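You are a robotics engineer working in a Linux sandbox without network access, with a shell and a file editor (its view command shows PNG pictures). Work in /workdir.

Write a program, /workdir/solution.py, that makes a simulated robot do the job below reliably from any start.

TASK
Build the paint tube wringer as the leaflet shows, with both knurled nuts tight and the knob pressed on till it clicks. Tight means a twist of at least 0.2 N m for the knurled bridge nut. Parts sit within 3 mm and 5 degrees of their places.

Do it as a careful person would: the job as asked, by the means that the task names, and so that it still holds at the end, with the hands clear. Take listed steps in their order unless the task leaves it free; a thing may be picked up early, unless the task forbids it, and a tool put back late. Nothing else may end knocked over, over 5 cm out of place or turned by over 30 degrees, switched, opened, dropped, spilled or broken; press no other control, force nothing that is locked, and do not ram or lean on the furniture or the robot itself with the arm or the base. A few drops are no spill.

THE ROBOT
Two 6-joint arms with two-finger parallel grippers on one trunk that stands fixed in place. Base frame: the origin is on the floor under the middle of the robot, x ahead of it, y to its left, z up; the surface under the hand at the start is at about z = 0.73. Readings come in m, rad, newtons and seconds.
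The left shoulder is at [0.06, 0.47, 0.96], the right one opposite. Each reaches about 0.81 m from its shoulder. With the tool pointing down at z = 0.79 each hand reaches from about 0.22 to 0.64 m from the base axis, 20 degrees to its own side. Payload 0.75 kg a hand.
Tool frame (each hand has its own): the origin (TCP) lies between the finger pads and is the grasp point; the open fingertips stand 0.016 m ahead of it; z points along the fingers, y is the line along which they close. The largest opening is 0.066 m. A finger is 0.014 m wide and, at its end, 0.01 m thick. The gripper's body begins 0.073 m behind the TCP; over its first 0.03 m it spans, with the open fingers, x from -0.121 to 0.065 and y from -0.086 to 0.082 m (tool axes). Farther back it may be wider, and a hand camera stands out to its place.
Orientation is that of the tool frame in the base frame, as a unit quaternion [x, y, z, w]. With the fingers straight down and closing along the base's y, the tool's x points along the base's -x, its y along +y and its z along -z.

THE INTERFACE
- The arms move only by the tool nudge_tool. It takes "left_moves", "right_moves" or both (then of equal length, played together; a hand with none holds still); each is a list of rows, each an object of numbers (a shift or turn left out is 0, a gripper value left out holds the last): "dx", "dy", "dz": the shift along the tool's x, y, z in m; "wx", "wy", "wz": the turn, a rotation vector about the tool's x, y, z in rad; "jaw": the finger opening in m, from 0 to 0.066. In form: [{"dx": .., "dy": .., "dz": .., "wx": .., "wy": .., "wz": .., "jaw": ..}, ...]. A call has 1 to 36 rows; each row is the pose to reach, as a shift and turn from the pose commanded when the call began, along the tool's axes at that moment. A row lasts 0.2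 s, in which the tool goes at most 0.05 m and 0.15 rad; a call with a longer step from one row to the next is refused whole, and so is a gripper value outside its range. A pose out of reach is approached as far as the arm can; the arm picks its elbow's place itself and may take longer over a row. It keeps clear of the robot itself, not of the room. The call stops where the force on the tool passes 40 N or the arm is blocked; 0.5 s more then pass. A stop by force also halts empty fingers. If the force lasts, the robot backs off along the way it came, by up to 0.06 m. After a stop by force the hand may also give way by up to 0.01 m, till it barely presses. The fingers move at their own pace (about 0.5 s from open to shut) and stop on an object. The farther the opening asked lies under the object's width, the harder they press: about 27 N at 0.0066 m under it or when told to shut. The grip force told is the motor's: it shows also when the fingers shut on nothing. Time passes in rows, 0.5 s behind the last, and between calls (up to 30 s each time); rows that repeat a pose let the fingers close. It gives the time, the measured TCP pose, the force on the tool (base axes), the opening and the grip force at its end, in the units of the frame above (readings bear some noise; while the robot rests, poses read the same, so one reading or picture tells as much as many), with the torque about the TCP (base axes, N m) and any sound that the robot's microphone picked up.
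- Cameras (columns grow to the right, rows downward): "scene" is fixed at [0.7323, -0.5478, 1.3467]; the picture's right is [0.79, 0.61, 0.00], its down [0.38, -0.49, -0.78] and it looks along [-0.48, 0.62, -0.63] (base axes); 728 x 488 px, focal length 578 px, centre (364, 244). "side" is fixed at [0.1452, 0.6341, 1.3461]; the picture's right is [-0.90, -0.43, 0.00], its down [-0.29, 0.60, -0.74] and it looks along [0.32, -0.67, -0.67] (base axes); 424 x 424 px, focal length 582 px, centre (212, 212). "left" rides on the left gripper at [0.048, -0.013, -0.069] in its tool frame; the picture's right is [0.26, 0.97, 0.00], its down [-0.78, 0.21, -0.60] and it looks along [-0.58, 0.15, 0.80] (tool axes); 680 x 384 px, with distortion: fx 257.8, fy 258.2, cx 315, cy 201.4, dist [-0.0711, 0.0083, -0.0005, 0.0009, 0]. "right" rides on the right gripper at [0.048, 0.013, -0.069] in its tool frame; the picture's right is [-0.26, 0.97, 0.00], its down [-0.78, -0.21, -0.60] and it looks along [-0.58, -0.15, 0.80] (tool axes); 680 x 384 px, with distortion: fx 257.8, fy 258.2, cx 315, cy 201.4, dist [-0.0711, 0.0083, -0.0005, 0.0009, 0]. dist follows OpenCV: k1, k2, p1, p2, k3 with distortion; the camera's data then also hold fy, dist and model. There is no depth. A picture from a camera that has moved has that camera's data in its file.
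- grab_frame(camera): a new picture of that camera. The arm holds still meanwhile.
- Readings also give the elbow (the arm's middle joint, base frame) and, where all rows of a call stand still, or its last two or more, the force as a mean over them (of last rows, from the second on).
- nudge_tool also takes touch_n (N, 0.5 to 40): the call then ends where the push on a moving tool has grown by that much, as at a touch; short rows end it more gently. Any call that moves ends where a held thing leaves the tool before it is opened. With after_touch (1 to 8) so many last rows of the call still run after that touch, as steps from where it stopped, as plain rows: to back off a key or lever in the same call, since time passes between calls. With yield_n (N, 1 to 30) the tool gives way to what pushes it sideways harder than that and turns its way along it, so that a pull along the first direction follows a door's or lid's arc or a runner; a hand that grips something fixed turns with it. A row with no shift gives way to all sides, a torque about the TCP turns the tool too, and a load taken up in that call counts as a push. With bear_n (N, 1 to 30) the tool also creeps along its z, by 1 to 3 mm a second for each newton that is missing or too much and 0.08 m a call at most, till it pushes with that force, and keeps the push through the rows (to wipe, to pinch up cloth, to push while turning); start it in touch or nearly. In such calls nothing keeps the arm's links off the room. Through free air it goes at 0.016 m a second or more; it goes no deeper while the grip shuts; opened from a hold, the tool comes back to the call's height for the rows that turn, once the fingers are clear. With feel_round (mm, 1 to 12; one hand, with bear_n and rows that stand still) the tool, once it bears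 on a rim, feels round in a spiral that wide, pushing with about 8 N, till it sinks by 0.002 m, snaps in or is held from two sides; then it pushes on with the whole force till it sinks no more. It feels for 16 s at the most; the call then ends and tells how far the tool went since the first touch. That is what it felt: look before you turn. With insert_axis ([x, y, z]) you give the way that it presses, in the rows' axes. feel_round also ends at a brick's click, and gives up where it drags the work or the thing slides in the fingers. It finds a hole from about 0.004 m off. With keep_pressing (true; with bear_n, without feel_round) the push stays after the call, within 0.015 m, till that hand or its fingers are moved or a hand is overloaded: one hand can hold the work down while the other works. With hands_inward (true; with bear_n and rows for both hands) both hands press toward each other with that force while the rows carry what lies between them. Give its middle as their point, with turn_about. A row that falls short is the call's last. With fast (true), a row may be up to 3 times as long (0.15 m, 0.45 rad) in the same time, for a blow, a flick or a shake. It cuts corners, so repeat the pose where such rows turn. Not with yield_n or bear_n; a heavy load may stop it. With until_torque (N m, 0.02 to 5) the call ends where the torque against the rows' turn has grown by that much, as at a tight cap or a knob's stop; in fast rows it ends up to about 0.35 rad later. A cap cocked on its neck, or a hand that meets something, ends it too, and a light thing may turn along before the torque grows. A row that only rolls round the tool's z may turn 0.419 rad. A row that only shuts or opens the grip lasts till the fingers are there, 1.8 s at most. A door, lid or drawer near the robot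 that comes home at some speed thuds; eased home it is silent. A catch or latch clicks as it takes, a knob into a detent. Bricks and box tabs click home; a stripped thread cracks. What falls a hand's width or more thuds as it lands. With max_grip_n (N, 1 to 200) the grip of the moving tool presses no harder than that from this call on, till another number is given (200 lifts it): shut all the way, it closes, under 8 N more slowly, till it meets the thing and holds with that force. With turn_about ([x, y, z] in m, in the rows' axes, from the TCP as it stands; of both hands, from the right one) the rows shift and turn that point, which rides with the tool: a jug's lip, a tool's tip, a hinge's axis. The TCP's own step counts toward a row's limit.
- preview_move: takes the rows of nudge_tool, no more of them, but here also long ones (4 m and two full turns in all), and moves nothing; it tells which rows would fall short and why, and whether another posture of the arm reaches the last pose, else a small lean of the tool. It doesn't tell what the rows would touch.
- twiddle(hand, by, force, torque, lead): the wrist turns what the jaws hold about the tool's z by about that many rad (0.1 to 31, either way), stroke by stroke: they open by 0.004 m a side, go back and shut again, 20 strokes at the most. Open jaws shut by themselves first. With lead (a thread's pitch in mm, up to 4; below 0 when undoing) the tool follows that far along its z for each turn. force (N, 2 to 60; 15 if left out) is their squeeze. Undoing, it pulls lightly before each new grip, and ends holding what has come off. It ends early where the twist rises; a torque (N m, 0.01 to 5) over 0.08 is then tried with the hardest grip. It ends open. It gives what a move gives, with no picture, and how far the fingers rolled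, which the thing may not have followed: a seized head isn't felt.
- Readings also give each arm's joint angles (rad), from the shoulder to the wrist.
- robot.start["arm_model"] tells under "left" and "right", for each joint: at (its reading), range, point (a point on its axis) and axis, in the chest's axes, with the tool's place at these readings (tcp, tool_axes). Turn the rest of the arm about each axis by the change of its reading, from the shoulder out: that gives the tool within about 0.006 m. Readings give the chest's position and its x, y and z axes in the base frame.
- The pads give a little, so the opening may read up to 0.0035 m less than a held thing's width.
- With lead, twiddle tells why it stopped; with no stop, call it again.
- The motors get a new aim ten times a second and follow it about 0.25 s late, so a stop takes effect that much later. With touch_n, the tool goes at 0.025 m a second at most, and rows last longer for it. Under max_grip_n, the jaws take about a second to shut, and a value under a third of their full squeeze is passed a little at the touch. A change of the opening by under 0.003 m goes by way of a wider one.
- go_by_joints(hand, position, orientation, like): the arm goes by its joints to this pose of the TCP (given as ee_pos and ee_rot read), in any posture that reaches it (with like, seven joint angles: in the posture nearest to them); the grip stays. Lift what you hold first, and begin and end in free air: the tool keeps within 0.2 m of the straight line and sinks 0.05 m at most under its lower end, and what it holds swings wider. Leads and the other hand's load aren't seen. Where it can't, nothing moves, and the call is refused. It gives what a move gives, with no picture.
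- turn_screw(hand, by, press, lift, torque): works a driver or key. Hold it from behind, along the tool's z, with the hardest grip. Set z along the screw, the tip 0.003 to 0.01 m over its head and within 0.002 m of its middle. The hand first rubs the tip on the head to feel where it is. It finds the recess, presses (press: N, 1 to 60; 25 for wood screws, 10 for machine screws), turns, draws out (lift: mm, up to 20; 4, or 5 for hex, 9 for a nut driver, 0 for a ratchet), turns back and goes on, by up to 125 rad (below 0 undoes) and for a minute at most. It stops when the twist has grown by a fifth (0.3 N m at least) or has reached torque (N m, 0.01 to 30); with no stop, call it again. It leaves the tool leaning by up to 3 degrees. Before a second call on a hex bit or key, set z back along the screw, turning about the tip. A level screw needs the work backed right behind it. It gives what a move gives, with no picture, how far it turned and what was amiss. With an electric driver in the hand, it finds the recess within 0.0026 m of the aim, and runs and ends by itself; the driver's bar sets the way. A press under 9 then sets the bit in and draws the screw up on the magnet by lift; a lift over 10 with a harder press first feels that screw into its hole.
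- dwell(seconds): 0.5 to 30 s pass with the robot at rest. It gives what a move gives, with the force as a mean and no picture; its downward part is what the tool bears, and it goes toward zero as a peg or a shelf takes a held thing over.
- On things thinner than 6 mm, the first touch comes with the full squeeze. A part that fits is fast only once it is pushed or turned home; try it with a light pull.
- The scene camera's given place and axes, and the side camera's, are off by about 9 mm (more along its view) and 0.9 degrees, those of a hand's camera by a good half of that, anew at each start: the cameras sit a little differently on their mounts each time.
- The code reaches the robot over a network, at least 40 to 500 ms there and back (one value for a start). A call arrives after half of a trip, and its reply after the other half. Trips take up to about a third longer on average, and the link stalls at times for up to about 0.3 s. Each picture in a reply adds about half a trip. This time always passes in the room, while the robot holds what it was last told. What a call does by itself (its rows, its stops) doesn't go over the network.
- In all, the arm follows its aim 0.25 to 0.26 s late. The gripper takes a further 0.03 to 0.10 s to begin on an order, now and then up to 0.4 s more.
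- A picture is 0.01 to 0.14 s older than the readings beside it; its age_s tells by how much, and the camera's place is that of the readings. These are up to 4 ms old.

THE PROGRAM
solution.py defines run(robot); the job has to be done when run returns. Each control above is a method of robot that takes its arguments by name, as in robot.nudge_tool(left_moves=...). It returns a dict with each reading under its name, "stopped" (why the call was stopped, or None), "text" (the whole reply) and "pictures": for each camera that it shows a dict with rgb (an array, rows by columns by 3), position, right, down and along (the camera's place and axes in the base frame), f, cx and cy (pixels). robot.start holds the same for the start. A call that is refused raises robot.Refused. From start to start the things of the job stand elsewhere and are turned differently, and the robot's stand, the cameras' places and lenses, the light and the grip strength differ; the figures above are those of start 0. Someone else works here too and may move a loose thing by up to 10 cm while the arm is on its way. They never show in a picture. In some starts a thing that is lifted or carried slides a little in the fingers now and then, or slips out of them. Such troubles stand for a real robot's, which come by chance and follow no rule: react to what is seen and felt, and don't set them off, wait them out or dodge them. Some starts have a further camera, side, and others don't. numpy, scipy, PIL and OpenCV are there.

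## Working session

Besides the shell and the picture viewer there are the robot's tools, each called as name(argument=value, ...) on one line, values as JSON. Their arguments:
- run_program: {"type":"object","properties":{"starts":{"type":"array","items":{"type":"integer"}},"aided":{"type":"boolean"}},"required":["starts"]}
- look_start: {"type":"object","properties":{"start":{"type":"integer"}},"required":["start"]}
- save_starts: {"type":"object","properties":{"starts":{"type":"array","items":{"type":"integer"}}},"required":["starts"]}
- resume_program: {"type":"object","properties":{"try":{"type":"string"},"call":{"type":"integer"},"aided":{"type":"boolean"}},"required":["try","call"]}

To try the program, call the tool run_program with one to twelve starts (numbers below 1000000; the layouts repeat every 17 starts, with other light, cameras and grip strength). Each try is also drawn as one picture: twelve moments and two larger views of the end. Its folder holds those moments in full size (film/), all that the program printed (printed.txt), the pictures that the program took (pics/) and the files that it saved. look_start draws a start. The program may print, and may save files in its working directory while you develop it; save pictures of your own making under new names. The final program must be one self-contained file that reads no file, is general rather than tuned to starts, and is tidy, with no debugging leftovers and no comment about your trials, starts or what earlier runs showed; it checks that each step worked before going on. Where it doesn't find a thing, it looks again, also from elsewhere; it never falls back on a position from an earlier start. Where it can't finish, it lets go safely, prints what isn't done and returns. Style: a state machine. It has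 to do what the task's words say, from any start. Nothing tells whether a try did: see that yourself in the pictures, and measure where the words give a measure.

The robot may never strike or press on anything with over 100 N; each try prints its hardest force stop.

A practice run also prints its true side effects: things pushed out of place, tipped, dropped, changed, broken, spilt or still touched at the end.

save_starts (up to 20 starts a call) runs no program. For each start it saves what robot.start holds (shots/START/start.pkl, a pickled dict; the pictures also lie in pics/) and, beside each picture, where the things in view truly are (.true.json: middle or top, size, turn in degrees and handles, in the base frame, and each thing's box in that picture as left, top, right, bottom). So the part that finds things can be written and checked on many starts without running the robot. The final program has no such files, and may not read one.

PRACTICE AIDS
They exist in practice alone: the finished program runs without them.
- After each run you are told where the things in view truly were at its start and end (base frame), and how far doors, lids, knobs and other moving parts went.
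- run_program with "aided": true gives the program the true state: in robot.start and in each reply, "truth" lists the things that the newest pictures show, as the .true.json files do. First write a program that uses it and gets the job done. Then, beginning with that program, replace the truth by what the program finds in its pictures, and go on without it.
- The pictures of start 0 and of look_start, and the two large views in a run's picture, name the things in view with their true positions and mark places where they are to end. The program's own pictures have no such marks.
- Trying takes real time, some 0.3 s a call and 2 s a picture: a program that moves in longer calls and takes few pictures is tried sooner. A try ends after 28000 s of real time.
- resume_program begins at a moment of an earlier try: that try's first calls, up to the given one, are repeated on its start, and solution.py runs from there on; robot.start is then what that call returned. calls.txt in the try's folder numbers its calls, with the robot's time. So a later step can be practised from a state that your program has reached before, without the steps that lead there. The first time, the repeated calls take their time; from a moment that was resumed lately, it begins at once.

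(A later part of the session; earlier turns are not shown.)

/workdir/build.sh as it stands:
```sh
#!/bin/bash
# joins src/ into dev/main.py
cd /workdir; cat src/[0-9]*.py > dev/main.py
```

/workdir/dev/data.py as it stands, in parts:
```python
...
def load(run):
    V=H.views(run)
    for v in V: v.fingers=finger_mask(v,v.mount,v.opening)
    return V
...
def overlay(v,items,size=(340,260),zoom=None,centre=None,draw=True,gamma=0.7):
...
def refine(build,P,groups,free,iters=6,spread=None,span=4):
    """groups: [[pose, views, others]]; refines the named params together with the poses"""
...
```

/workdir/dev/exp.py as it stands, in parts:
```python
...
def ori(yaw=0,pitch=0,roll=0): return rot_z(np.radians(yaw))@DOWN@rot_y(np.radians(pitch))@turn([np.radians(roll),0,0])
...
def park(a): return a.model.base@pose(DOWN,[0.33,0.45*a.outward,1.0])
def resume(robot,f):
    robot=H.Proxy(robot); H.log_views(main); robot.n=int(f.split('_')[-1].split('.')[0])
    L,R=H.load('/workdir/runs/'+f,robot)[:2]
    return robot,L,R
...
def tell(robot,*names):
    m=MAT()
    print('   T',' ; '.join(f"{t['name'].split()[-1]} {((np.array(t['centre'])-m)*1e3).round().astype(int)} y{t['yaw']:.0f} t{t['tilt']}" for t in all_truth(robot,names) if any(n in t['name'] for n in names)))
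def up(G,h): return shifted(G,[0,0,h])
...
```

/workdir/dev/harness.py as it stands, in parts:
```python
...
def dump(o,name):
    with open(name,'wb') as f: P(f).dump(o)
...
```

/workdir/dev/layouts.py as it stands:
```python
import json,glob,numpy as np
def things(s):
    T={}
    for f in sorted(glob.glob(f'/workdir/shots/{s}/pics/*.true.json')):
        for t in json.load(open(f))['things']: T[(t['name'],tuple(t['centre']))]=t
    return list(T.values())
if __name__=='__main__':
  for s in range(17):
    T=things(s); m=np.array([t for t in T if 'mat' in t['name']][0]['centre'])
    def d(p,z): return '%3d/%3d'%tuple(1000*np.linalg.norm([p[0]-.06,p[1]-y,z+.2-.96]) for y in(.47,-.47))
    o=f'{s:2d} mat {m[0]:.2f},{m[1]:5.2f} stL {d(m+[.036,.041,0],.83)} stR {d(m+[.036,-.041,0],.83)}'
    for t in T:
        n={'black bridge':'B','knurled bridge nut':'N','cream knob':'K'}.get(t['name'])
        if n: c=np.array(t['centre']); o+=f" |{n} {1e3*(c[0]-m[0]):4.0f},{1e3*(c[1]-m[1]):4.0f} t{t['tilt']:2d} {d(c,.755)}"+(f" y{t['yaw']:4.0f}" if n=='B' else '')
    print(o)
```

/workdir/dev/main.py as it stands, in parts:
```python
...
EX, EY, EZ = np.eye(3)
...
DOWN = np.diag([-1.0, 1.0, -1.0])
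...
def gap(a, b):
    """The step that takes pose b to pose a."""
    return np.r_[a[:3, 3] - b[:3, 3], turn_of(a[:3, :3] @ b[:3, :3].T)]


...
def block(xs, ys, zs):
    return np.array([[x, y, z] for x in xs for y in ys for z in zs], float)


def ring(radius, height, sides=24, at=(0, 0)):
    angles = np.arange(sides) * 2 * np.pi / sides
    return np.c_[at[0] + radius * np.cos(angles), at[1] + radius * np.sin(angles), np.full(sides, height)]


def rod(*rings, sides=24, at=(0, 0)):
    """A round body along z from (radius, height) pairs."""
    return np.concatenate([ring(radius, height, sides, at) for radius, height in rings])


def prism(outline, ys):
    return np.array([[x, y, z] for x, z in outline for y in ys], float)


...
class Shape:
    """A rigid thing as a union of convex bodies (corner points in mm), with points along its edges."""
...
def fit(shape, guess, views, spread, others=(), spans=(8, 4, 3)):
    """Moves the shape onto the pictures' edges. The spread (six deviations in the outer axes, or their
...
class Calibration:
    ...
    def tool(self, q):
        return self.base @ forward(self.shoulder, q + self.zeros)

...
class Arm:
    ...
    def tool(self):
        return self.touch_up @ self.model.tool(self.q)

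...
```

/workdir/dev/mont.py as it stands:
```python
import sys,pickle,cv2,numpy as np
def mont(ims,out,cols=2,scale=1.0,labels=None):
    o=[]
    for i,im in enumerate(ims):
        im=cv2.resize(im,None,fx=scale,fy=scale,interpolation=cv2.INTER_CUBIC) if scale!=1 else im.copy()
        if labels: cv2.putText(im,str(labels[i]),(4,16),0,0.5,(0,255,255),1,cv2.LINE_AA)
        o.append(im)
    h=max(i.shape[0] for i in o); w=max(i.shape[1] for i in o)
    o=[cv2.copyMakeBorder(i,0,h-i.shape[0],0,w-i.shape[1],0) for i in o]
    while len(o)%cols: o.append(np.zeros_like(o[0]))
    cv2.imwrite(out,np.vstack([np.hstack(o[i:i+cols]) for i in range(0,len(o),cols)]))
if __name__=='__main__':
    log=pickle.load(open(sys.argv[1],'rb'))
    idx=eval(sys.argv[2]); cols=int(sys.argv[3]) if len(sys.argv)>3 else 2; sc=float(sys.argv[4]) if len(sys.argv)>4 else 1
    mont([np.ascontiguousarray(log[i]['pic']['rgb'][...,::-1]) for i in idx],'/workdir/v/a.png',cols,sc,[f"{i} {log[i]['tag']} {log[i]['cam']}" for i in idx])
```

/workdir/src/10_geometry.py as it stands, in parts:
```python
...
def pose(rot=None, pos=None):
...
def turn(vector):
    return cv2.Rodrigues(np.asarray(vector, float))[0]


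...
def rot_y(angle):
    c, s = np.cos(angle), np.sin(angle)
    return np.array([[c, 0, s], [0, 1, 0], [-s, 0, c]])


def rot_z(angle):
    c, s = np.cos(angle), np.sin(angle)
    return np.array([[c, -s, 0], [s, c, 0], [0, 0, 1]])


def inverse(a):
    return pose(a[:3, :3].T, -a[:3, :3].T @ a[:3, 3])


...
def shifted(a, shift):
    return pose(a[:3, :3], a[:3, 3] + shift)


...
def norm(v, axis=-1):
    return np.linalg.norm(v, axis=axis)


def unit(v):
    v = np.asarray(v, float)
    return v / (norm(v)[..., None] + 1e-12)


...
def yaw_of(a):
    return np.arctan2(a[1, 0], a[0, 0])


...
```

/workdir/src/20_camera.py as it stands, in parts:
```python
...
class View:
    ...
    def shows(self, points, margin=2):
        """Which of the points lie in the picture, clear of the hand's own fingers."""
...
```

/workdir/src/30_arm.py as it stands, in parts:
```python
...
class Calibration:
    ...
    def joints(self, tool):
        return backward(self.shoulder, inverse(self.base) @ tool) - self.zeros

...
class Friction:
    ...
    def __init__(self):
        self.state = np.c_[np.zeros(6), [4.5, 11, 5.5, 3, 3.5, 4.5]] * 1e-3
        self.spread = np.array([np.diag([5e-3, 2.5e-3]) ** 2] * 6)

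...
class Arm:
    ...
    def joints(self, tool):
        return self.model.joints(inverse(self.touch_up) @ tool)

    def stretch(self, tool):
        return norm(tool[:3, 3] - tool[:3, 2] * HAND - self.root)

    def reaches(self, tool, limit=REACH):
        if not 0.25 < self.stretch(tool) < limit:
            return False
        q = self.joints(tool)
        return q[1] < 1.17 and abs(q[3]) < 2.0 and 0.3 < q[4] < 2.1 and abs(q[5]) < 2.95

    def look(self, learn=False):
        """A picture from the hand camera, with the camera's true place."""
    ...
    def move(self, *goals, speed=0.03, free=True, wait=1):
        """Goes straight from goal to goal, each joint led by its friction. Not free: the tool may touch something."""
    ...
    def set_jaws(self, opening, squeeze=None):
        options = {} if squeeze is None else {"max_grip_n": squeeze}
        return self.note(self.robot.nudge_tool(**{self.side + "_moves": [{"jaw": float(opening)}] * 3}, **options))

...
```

View /workdir/v/a.png

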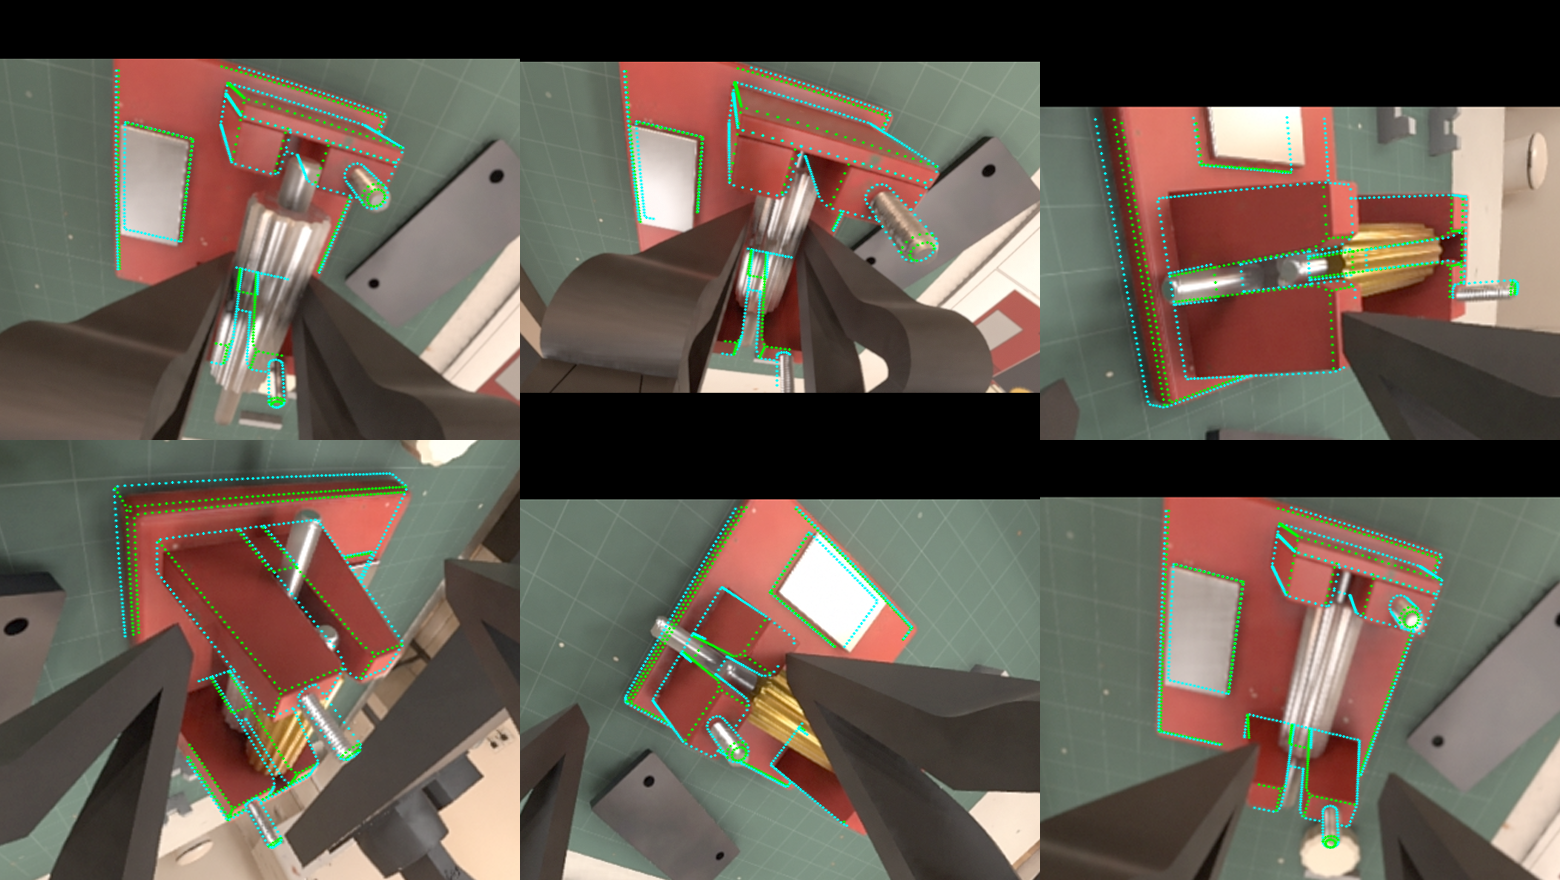

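```bash
cd /workdir/dev; cat > fr.py <<'E'
from data import *
def build(x0=-55,x1=60,hy=57.5,f=2,h=14,ch=1.5,yi=35,yo=47,yb=51,b0=-9,b1=52,t0=2,t1=46,zt=72,sx=20,sw=4.3,mw=6,mz=68,sz=34,stx=36,sty=41,stz=93,sr=3,p0=-50,p1=-20,py=26,pz=16):
    B=[np.r_[block((x0,x1),(-hy,hy),(f,h-ch)),block((x0+ch,x1-ch),(ch-hy,hy-ch),(h,))]]
    for s in (-1,1):
        ys=(s*yi,s*yo)
        B+=[prism([(b0,h),(sx-sw,h),(sx-sw,mz),(sx-mw,zt),(t0,zt)],ys),prism([(b1,h),(sx+sw,h),(sx+sw,mz),(sx+mw,zt),(t1,zt)],ys),block((sx-sw-1,sx+sw+1),ys,(h,sz))]
        B+=[rod((sr,zt),(sr,stz-1),(sr-1,stz),at=(stx,s*sty),sides=16)]
    B+=[prism([(b0,h),(b1,h),(t1,zt),(t0,zt)],(yo,yb)),block((p0,p1),(-py,py),(h,pz))]
    return Shape(B)
def roller(r=11,b=33.5,s=4,e0=44.5,e1=67.5,t=1,tl=1): return Shape([rod((r,-b),(r,b)),rod((s-1,-e0),(s,1-e0),(s,e1-tl),(s-t,e1),sides=16)])
ALONG=turn([np.pi/2,0,0])
if __name__=='__main__':
    import inspect
    P={k:v.default for k,v in inspect.signature(build).parameters.items()}
    A=load('007_start3'); B=load('011_start3')
    R=[(roller(),pose(ALONG,[.02,-0.001,.038])),(roller(e1=44.5),pose(ALONG,[.02,0,.059]))]
    tight=[1e-4,1e-4,1e-6,1e-6,1e-6,1e-3]; loose=[2e-3,2e-3,1e-6,1e-6,1e-6,2e-2]
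    G=[[np.eye(4),[v for v in load(f'019_start{s}') if v.located],[],tight] for s in (19,22,24,27,29,26)]
    G+=[[np.eye(4),[B[7],B[8],B[9],A[13]],R,loose],[np.eye(4),[A[6]],R[:1],loose]]
    for i in (4,5): G.append([np.eye(4),[A[i]],[(roller(r=13,s=6),A[i].tool@inverse(pose(ori(-90)))@pose(ALONG,[0,-0.002,-0.004]))],loose])
    P=refine(build,P,G,[k for k in P],iters=8)
    for g in G: print(gap(g[0],np.eye(4))[[0,1,5]]*1e3)
    print(P)
    sh=build(**P); V=[(A[4],G[8][0]),(A[5],G[9][0]),(B[7],G[6][0]),(B[8],G[6][0]),(B[9],G[6][0]),(G[1][1][5],G[1][0])]
    mont([overlay(v,[(sh,p)],size=(520,440)) for v,p in V],'/workdir/v/a.png',3)
E
time python3 fr.py
```

```text
scores [0.66 0.67 0.7  0.69 0.66 0.69 0.63 0.67 0.63 0.58]
{'x0': (-55.2, 0.04), 'x1': (59.36, 0.04), 'hy': (57.81, 0.01), 'f': (5.26, 0.03), 'h': (14.79, 0.01), 'ch': (0.01, 0.01), 'yi': (34.27, 0.01), 'yo': (46.07, 0.01), 'yb': (49.71, 0.01), 'b0': (-9.97, 0.04), 'b1': (51.64, 0.05), 't0': (1.65, 0.04), 't1': (45.7, 0.04), 'zt': (73.93, 0.01), 'sx': (19.71, 0.04), 'sw': (4.34, 0.01), 'mw': (6.1, 0.02), 'mz': (68.7, 0.14), 'sz': (33.47, 0.05), 'stx': (36.64, 0.04), 'sty': (39.97, 0.01), 'stz': (93.28, 0.02), 'sr': (2.56, 0.01), 'p0': (-49.62, 0.04), 'p1': (-20.86, 0.04), 'py': (25.34, 0.01), 'pz': (19.48, 0.02)}
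[0.1  0.26 1.08]
[ 0.15  0.32 -0.11]
[0.19 0.26 0.25]
[0.14 0.29 0.91]
[0.13 0.29 0.3 ]
[0.13 0.31 1.36]
[ 0.29  0.37 -0.84]
[0.38 0.33 0.39]
[0.46 0.32 0.77]
[ 0.43  0.33 -0.23]
{'x0': np.float64(-55.202), 'x1': np.float64(59.364), 'hy': np.float64(57.807), 'f': np.float64(5.262), 'h': np.float64(14.79), 'ch': np.float64(0.005), 'yi': np.float64(34.275), 'yo': np.float64(46.073), 'yb': np.float64(49.712), 'b0': np.float64(-9.966), 'b1': np.float64(51.636), 't0': np.float64(1.651), 't1': np.float64(45.701), 'zt': np.float64(73.933), 'sx': np.float64(19.712), 'sw': np.float64(4.343), 'mw': np.float64(6.102), 'mz': np.float64(68.701), 'sz': np.float64(33.467), 'stx': np.float64(36.642), 'sty': np.float64(39.97), 'stz': np.float64(93.282), 'sr': np.float64(2.564), 'p0': np.float64(-49.617), 'p1': np.float64(-20.863), 'py': np.float64(25.338), 'pz': np.float64(19.48)}
real	2m43.595s
user	2m58.527s
sys	0m4.573s
```

View /workdir/v/a.png

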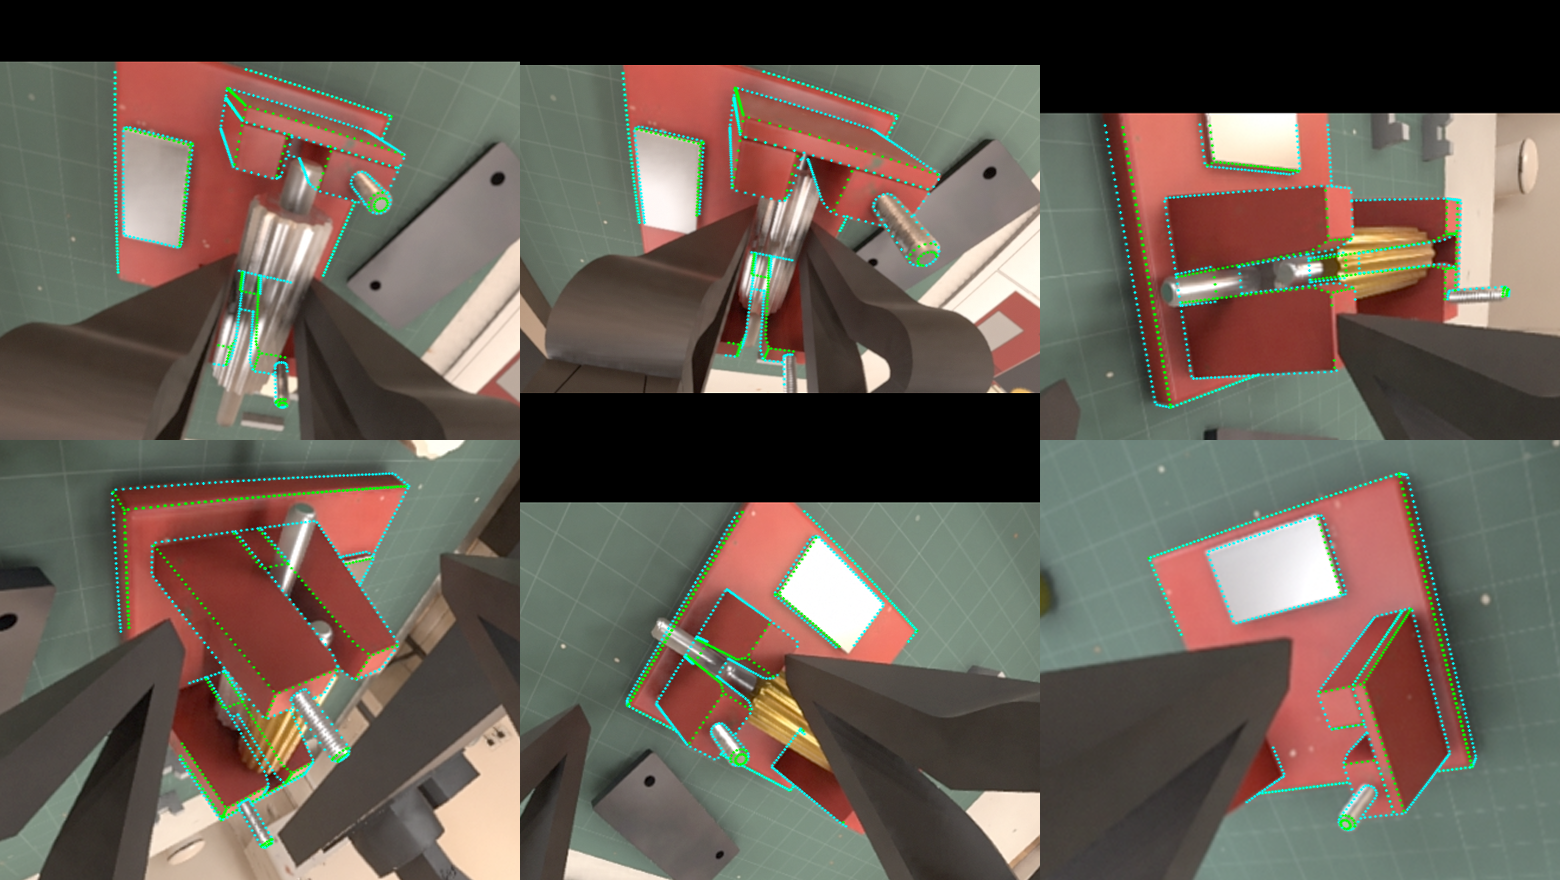

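```bash
cd /workdir/dev; cat > pa.py <<'E'
from data import *
import inspect
def bridge(hx=23,hy=52,t=9,lx=-4,lw=3,ly=40,ll=5,d=8,ox=13,oy=40,r=3.5):
    return Shape([block((-hx,hx),(-hy,hy),(0,t))]+[block((lx-lw,lx+lw),(s*ly-ll,s*ly+ll),(-d,0)) for s in(-1,1)],[(ring(r,t,12,(ox,s*oy)),EZ) for s in(-1,1)])
def nut(r=13.2,z0=6,z1=14,hr=6.5,o=2.8,zb=0): return Shape([rod((r,z0),(r,z1),sides=32),rod((hr,zb),(hr,z0),sides=16)],[(ring(o,z1,10),EZ),(ring(o,zb,10),-EZ)])
def knob(r=19.5,z0=9,z1=20,rt=17,z2=23,hr=10,o=4,zb=0): return Shape([rod((r,z0),(r,z1),(rt,z2),sides=36),rod((hr,zb),(hr,z0),sides=20)],[(ring(o,zb,10),-EZ)])
def roller(r=10.8,b=33,s=4,e0=44.5,e1=67.5): return Shape([rod((r,-b),(r,b)),rod((s-1,-e0),(s,1-e0),(s,e1-1),(s-1,e1),sides=16)])
def D(f): return {k:v.default for k,v in inspect.signature(f).parameters.items()}
ALONG=turn([np.pi/2,0,0])
def near(V,p,n=5): return sorted([v for v in V if v.located and v.shows(np.array(p),20)],key=lambda v:norm(v.place[:3,3]-p))[:n]
if __name__=='__main__':
    A=load('007_start3'); B=load('011_start3'); ims=[]
    sp=[3e-3,3e-3,3e-3,.05,.05,.1]; flat=[3e-3,3e-3,1e-6,1e-6,1e-6,1e-6]; S=[2e-3]*3+[.03]*3
    # bridge
    V=[A[4],A[5],A[6],A[12],B[7],B[8],B[9],B[2]]
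    best=max((fit(bridge(),pose(rot_z(np.radians(67-90+f))@rot_y(.28),[.12,.007,.007]),V,sp,spans=(12,8,4,3)) for f in(0,180)),key=lambda k:k[1])
    G=[[best[0],V,[]]]; P=refine(bridge,D(bridge),G,['hx','hy','t','ox','oy','r'],iters=6,spread=sp); print(G[0][0][:3]*[1,1,1,1e3])
    ims+=[overlay(v,[(bridge(**P),G[0][0])],gamma=.5) for v in (V[1],V[4],V[5],V[7])]
    # nut
    held=lambda v,z:v.tool@inverse(pose(ori(90)))@pose(None,[0,0,z])
    C=load('018_start3')
    G=[[pose(None,[-.037,-.15,0]),[B[10],B[11],C[-2],C[-1],C[-3]],[],flat],[pose(None,[-.126,-.248,0]),[C[-2],C[-1]],[],flat]]
    P=refine(nut,D(nut),G,['r','z0','z1','o'],iters=6); print(G[0][0][:3,3]*1e3)
    ims+=[overlay(v,[(nut(**P),G[0][0])],size=(340,260)) for v in (B[10],B[11])]+[overlay(C[-1],[(nut(**P),G[1][0])])]
    G2=[[pose(None,[.114,-.093,0]),[B[1],B[2]],[],flat],[pose(None,[.057,-.115,0]),[C[-2],C[-1],A[6]],[],flat],[pose(None,[-.05,-.091,0]),[B[8],B[9],B[10],B[11]],[],flat]]
    P=refine(knob,D(knob),G2,['r','z0','z1','rt','z2'],iters=6,span=6)
    ims+=[overlay(v,[(knob(**P),G2[k][0])]) for v,k in ((B[2],0),(B[1],0),(C[-2],1),(B[8],2))]
    G3=[[pose(ALONG,[-.06,.1745,.015]),[A[0],A[1],A[2],C[-8],C[-7]],[],[2e-3,2e-3,1e-3,1e-6,1e-6,1e-6]]]
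    P=refine(roller,D(roller),G3,['r','b','s','e0','e1'],iters=6); print(G3[0][0][:3,3]*1e3)
    ims+=[overlay(v,[(roller(**P),G3[0][0])]) for v in (A[1],A[2],C[-8])]
    br=lambda r=10.8,b=33,s=4,e0=44.5: roller(r,b,s,e0,e0)
    G3=[[pose(ALONG,[.04,.175,.015]),[A[7],A[8],A[9],C[-8],C[-7]],[],[2e-3,2e-3,1e-3,1e-6,1e-6,1e-6]]]
    P=refine(br,D(br),G3,['r','b','s','e0'],iters=6); print(G3[0][0][:3,3]*1e3)
    ims+=[overlay(v,[(br(**P),G3[0][0])]) for v in (A[8],A[9])]
    mont(ims,'/workdir/v/a.png',4)
E
time python3 pa.py
```

```text
scores [0.66]
{'hx': (23.0, 0.02), 'hy': (51.84, 0.05), 't': (8.67, 0.09), 'ox': (10.06, 0.08), 'oy': (39.97, 0.08), 'r': (3.18, 0.06)}
[[ -0.89  -0.38  -0.26 120.25]
 [  0.37  -0.92   0.1    7.61]
 [ -0.28  -0.     0.96   6.55]]
scores [0.73 0.6 ]
{'r': (13.32, 0.06), 'z0': (2.95, 0.33), 'z1': (13.07, 0.28), 'o': (3.17, 0.07)}
[ -37.07 -149.37   -0.  ]
scores [0.44 0.65 0.68]
{'r': (18.5, 0.04), 'z0': (8.18, 0.13), 'z1': (19.78, 0.09), 'rt': (15.95, 0.06), 'z2': (23.12, 0.09)}
scores [0.57]
{'r': (10.83, 0.03), 'b': (32.51, 0.07), 's': (3.81, 0.05), 'e0': (44.13, 0.08), 'e1': (67.69, 0.21)}
[-59.96 175.24  14.3 ]
scores [0.57]
{'r': (10.72, 0.03), 'b': (32.53, 0.06), 's': (3.48, 0.07), 'e0': (44.37, 0.06)}
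[ 39.97 175.2   14.91]
real	0m9.918s
user	0m9.421s
sys	0m0.304s
```

View /workdir/v/a.png

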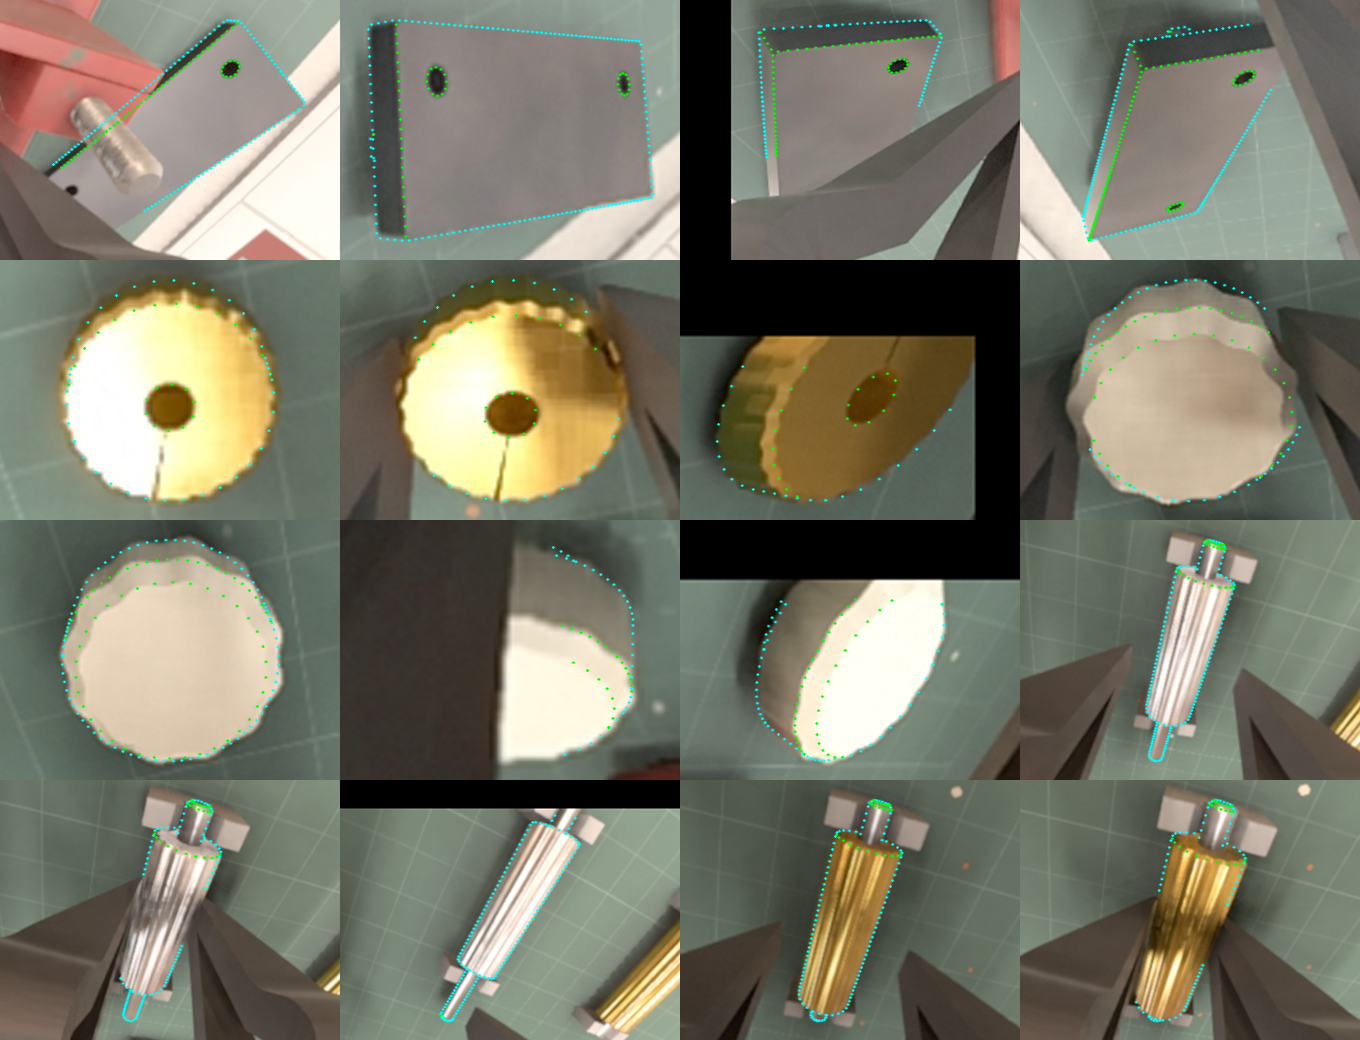

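```bash
cd /workdir; cat > src/27_parts.py <<'E'
# ---------------------------------------------------------------------------------------------- the kit

SLOT_X, STUD_X, STUD_Y, STUD_TOP, CHEEK_TOP = 20.0, 37.0, 40.0, 93.3, 74.0
BRIDGE_THICK = 9.0
SHAFT_END = 67.6
ALONG_SHAFT = turn([np.pi / 2, 0, 0])


def frame_shape():
    bodies = [block((-55, 59.6), (-57.8, 57.8), (5, 15)), block((-49.3, -20.6), (-25.3, 25.3), (15, 19.5)),
              prism([(-9.7, 15), (52, 15), (46, CHEEK_TOP), (2, CHEEK_TOP)], (46, 49.7))]
    for side in (-1, 1):
        faces = (34.2 * side, 46 * side)
        bodies += [prism([(-9.7, 15), (15.7, 15), (15.7, 69), (13.8, CHEEK_TOP), (2, CHEEK_TOP)], faces),
                   prism([(52, 15), (24.3, 15), (24.3, 69), (26.2, CHEEK_TOP), (46, CHEEK_TOP)], faces),
                   block((14, 26), faces, (15, 33.7)),
                   rod((2.7, CHEEK_TOP), (2.7, STUD_TOP - 1), (1.8, STUD_TOP), sides=12, at=(STUD_X, STUD_Y * side))]
    return Shape(bodies, step=3)


def roller_shape(long_end):
    return Shape([rod((10.8, -32.5), (10.8, 32.5)), rod((3, -44.3), (3.8, -43.3), (3.8, long_end - 1), (3, long_end), sides=12)])


FRAME = frame_shape()
STEEL, BRASS = roller_shape(SHAFT_END), roller_shape(44.3)
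BRIDGE = Shape([block((-23, 23), (-51.9, 51.9), (0, BRIDGE_THICK))] + [block((-10, -4), (y - 4, y + 4), (-8, 0)) for y in (-40, 40)],
               [(ring(3.2, z, 12, (10, y)), way * EZ) for y in (-STUD_Y, STUD_Y) for z, way in ((BRIDGE_THICK, 1), (0, -1))])
NUT = Shape([rod((13.3, 4), (13.3, 13), (12.5, 14), sides=32), rod((6.5, 0), (6.5, 4), sides=16)],
            [(ring(3.1, 14, 10), EZ), (ring(3.1, 0, 10), -EZ)])
KNOB = Shape([rod((18.8, 8), (18.8, 19.8), (16, 23), sides=36), rod((9.5, 0), (9.5, 8), sides=20)], [(ring(4, 0, 10), -EZ)])


def spread_about(place, deviations, origin):
    """The covariance at an origin, in the outer axes, of deviations along and about the axes of a place."""
    lever = np.kron(np.eye(2), place[:3, :3])
    lever[:3, 3:] = np.cross(place[:3, :3].T, origin - place[:3, 3]).T
    return lever @ np.diag(np.asarray(deviations) ** 2) @ lever.T


E
python3 - <<'E'
s=open('src/30_arm.py').read()
s=s.replace("np.c_[np.zeros(6), [4.5, 11, 5.5, 3, 3.5, 4.5]] * 1e-3","np.c_[[0, -18, -9, 0, 0, 0], [5.5, 14, 5.5, 2.5, 3, 3.5]] * 1e-3")
open('src/30_arm.py','w').write(s)
E
./build.sh; cat >> dev/exp.py <<'E'
FLAT=[3e-3,3e-3,1e-6,1e-6,1e-6,0.04]
def in_hand(arm,shape,held,frame,others=()):
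    v=arm.look(); g=v.tool@held
    p,s=fit(shape,g,[v],spread_about(v.tool,[3e-3,3e-4,2e-3,0.02,0.08,0.01],g[:3,3]),spans=(10,5,3))
    f,s2=fit(FRAME,frame,[v],FLAT,[(shape,p)]+[(a,frame@b) for a,b in others])
    h=inverse(v.tool)@p; print(f'  held {s:.2f}',gap(h,held)[:3]*1e3,np.degrees(gap(h,held)[3:]),f'frame {s2:.2f}',f[:2,3]*1e3,round(np.degrees(yaw_of(f)),2),v.located)
    return h,f
SEAT={'steel':pose(ALONG_SHAFT,[.02,0,.038]),'brass':pose(ALONG_SHAFT,[.02,0,.059]),'bridge':pose(None,[.027,0,.074])}
ROLL=[(STEEL,SEAT['steel']),(BRASS,SEAT['brass'])]
E
cat > solution.py <<'E'
import sys; sys.path.insert(0,'/workdir/dev')
from exp import *
def run(robot):
    robot,L,R=resume(robot,'007_start3/state_111.pkl')
    B=pose(rot_z(np.radians(157.4))@rot_y(0.283),[.12025,.0076,.00655]); F=np.eye(4)
    grip=pose(rot_z(-np.pi/2)@DOWN,[0,0,0.0185])@pose(None,[-0.0035,0,0])
    cands=[B@pose(rot_z(a))@grip for a in(0,np.pi)]; print([(L.reaches(G),L.stretch(G),L.joints(G)) for G in cands])
    a=0 if L.reaches(cands[0],0.6) else np.pi
    back=lambda G,d:G@pose(None,[0,0,-d])
    if not L.reaches(cands[0],0.6) and not L.reaches(cands[1],0.6):
        grip=pose(turn([np.radians(-20),0,0]),[0,0,0.0025])@pose(rot_z(-np.pi/2)@DOWN,[0,0,0.016])@pose(None,[-0.0035,0,0])
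    for a,lean in [(a,l) for l in (0,10,-10,20,-20,30,-30) for a in (0,np.pi)]:
        grip=pose(turn([np.radians(lean),0,0]),[0,0,0.0025+0.005*abs(np.sin(np.radians(lean)))])@pose(rot_z(a-np.pi/2)@DOWN,[0,0,0.016])@pose(None,[-0.0035,0,0])
        if L.reaches(B@grip) and L.reaches(up(SEAT['bridge']@grip,0.03)) and L.reaches(back(B@grip,0.05),0.602): break
    print(a,lean); G=B@grip
    def pull(G):
        while L.stretch(G)>0.598: G=shifted(G,unit((L.root-G[:3,3])*[1,1,0])*0.003)
        return G
    L.set_jaws(0.058); L.move(up(L.tool,0.03),pull(up(back(G,0.05),0.08)),back(G,0.05)); v=L.look()
    B2,s=fit(BRIDGE,B,[v],[3e-3,3e-3,3e-4,.01,.01,.05],[(FRAME,F)]); print('bridge',s,gap(B2,B)*1e3); G=B2@grip
    L.move(back(G,0.012)); L.move(back(G,0.006)); L.move(G,speed=0.004); print('err',gap(L.tool,G)*1e3); T=L.tool
    L.set_jaws(0); print(L.opening); L.look(); L.move(back(G,0.04),pull(up(back(G,0.04),0.08)),speed=0.015)
    held=inverse(T)@B2
    goal=lambda h:F@up(SEAT['bridge'],h)@inverse(held)
    L.move(goal(0.04)); held,F=in_hand(L,BRIDGE,held,F,ROLL); tell(robot,'bridge')
    H.dump((L,R,held,F),f'state_{robot.n}.pkl'); print('calls',robot.n)
    for h in (0.03,0.026,0.023): L.move(goal(h),speed=0.006); print(h,gap(L.tool@held,F@SEAT['bridge'])*1e3)
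    held,F=in_hand(L,BRIDGE,held,F,ROLL)
    for h in (0.021,0.018,0.014,0.008,0.003,-0.001): L.move(goal(h),speed=0.004,free=False); print(h,gap(L.tool@held,F@SEAT['bridge'])*1e3,L.force,[l for l in L.reply['text'].splitlines() if 'sound' in l or 'hear' in l])
    held,F=in_hand(L,BRIDGE,held,F,ROLL); tell(robot,'bridge','frame')
    L.set_jaws(0.06); L.move(back(L.tool,0.06)); L.look(); tell(robot,'bridge','frame'); L.move(park(L))
    H.dump((L,R,F),f'state_{robot.n}.pkl'); print('calls',robot.n)
E
```

```text
(no output)
```

resume_program(try="007_start3", call=111, aided=true)

```text
start 3: the program ran to its end; ended at 259 s after 29 calls; force stops 0; side effects: none; picture: runs/020_start3/film.png
truly, at the start (base frame, m): steel drive roller middle [0.28, 0.193, 0.753], turned 0.0 degrees; brass roller middle [0.38, 0.205, 0.753], turned 0.0 degrees; black bridge middle [0.46, 0.037, 0.745], turned 67.0 degrees; knurled bridge nut middle [0.214, -0.218, 0.745], turned -92.0 degrees; knurled bridge nut middle [0.303, -0.12, 0.745], turned 69.0 degrees; cream knob middle [0.397, -0.085, 0.749], turned -129.0 degrees; wringer frame middle [0.343, 0.03, 0.784], turned -90.0 degrees; wringer work mat middle [0.34, 0.03, 0.743], turned -90.0 degrees; wringer leaflet middle [0.637, 0.118, 0.863], turned -89.0 degrees
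truly, at the end (base frame, m): steel drive roller middle [0.361, 0.017, 0.776], turned 0.0 degrees; brass roller middle [0.361, 0.03, 0.797], turned 0.0 degrees; black bridge middle [0.46, 0.037, 0.745], turned 67.0 degrees; knurled bridge nut middle [0.214, -0.218, 0.745], turned -92.0 degrees; knurled bridge nut middle [0.303, -0.12, 0.745], turned 69.0 degrees; cream knob middle [0.397, -0.085, 0.749], turned -129.0 degrees
[(np.True_, np.float64(0.5289346405048738), array([-0.9 ,  0.88,  1.21,  0.23,  0.77, -2.17])), (np.True_, np.float64(0.5322431264730753), array([-0.91,  0.89,  1.19,  0.23,  0.78,  0.96]))]
0 0
bridge 0.5381084145466067 [ 0.03  0.07 -0.24 -2.52 -2.06 -1.  ]
err [  3.97 -13.27  26.03 -46.83 -28.93  -1.47]
0.0
  held 0.36 [-2.02  1.09 -2.11] [-1.5  -4.96  0.27] frame 0.70 [0.15 0.25] -0.02 True
   T bridge [120   7   7] y67 t16 ; nut [-126 -248    7] y-92 t0 ; nut [ -37 -150    7] y69 t0
calls 123
0.03 [ 0.75  2.95 23.63 11.14  0.21  1.84]
0.026 [  2.91  -2.59  28.57 -10.07  -9.88   0.31]
0.023 [ 0.02 -1.13 21.17  2.53  0.28 -1.94]
  held 0.29 [-0.88 -0.8  -0.18] [ 1.15 -3.99 -0.39] frame 0.66 [0.18 0.22] -0.04 True
0.021 [-0.34  1.4  19.59  3.04  4.15 -1.31] [-3.6  5.4  0.2] []
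0.018 [-0.26  1.14 14.21  6.25  0.95  1.77] [ 1.7 -1.8  0.7] []
0.014 [-0.06  0.73 11.93  3.41 -1.73 -0.74] [ 0.2 -1.2  1.8] []
0.008 [ 0.23  0.11  6.84  2.03 -0.44 -0.07] [ 1.9 -1.3  1.3] []
0.003 [-0.8   1.66  0.05  3.73 -2.12  0.98] [ 0.2 -0.5  0.6] []
-0.001 [-0.92  0.92 -2.55  2.34 -0.78  1.35] [ 1.8 -0.3  1.9] []
  held 0.34 [ 1.76  1.18 -1.82] [-1.58  1.86 -0.07] frame 0.69 [0.14 0.23] 0.0 True
   T bridge [120   7   7] y67 t16 ; nut [-126 -248    7] y-92 t0 ; nut [ -37 -150    7] y69 t0 ; frame [ 3  0 46] y-90 t0
   T bridge [120   7   7] y67 t16 ; nut [-126 -248    7] y-92 t0 ; nut [ -37 -150    7] y69 t0 ; frame [ 3  0 46] y-90 t0
calls 140
```

```bash
cd /workdir && ls && ls src dev runs && cat build.sh && wc -l src/*.py dev/*.py
```

```text
build.sh
dev
pics
runs
shots
solution.py
src
start0
v
dev:
__pycache__
base.py
cam.py
data.py
exp.py
fr.py
grid.py
harness.py
kin.py
layouts.py
main.py
mont.py
pa.py
poses.pkl
show.py

runs:
002_start4
003_start4
004_start0
004_start11
004_start13
004_start15
004_start3
004_start5
005_start5
006_start13
006_start3
007_start3
008_start3
009_start3
010_start3
011_start3
012_start3
013_start3
014_start13
015_start13
016_start13
017_start13
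018_start3
019_start19
019_start22
019_start24
019_start26
019_start27
019_start29
020_start3

src:
10_geometry.py
20_camera.py
25_shapes.py
27_parts.py
30_arm.py
#!/bin/bash
# joins src/ into dev/main.py
cd /workdir; cat src/[0-9]*.py > dev/main.py
   105 src/10_geometry.py
   268 src/20_camera.py
   142 src/25_shapes.py
    40 src/27_parts.py
   229 src/30_arm.py
    49 dev/base.py
    27 dev/cam.py
    56 dev/data.py
    86 dev/exp.py
    25 dev/fr.py
   126 dev/grid.py
    33 dev/harness.py
    21 dev/kin.py
    15 dev/layouts.py
   784 dev/main.py
    15 dev/mont.py
    35 dev/pa.py
    10 dev/show.py
  2066 total
```

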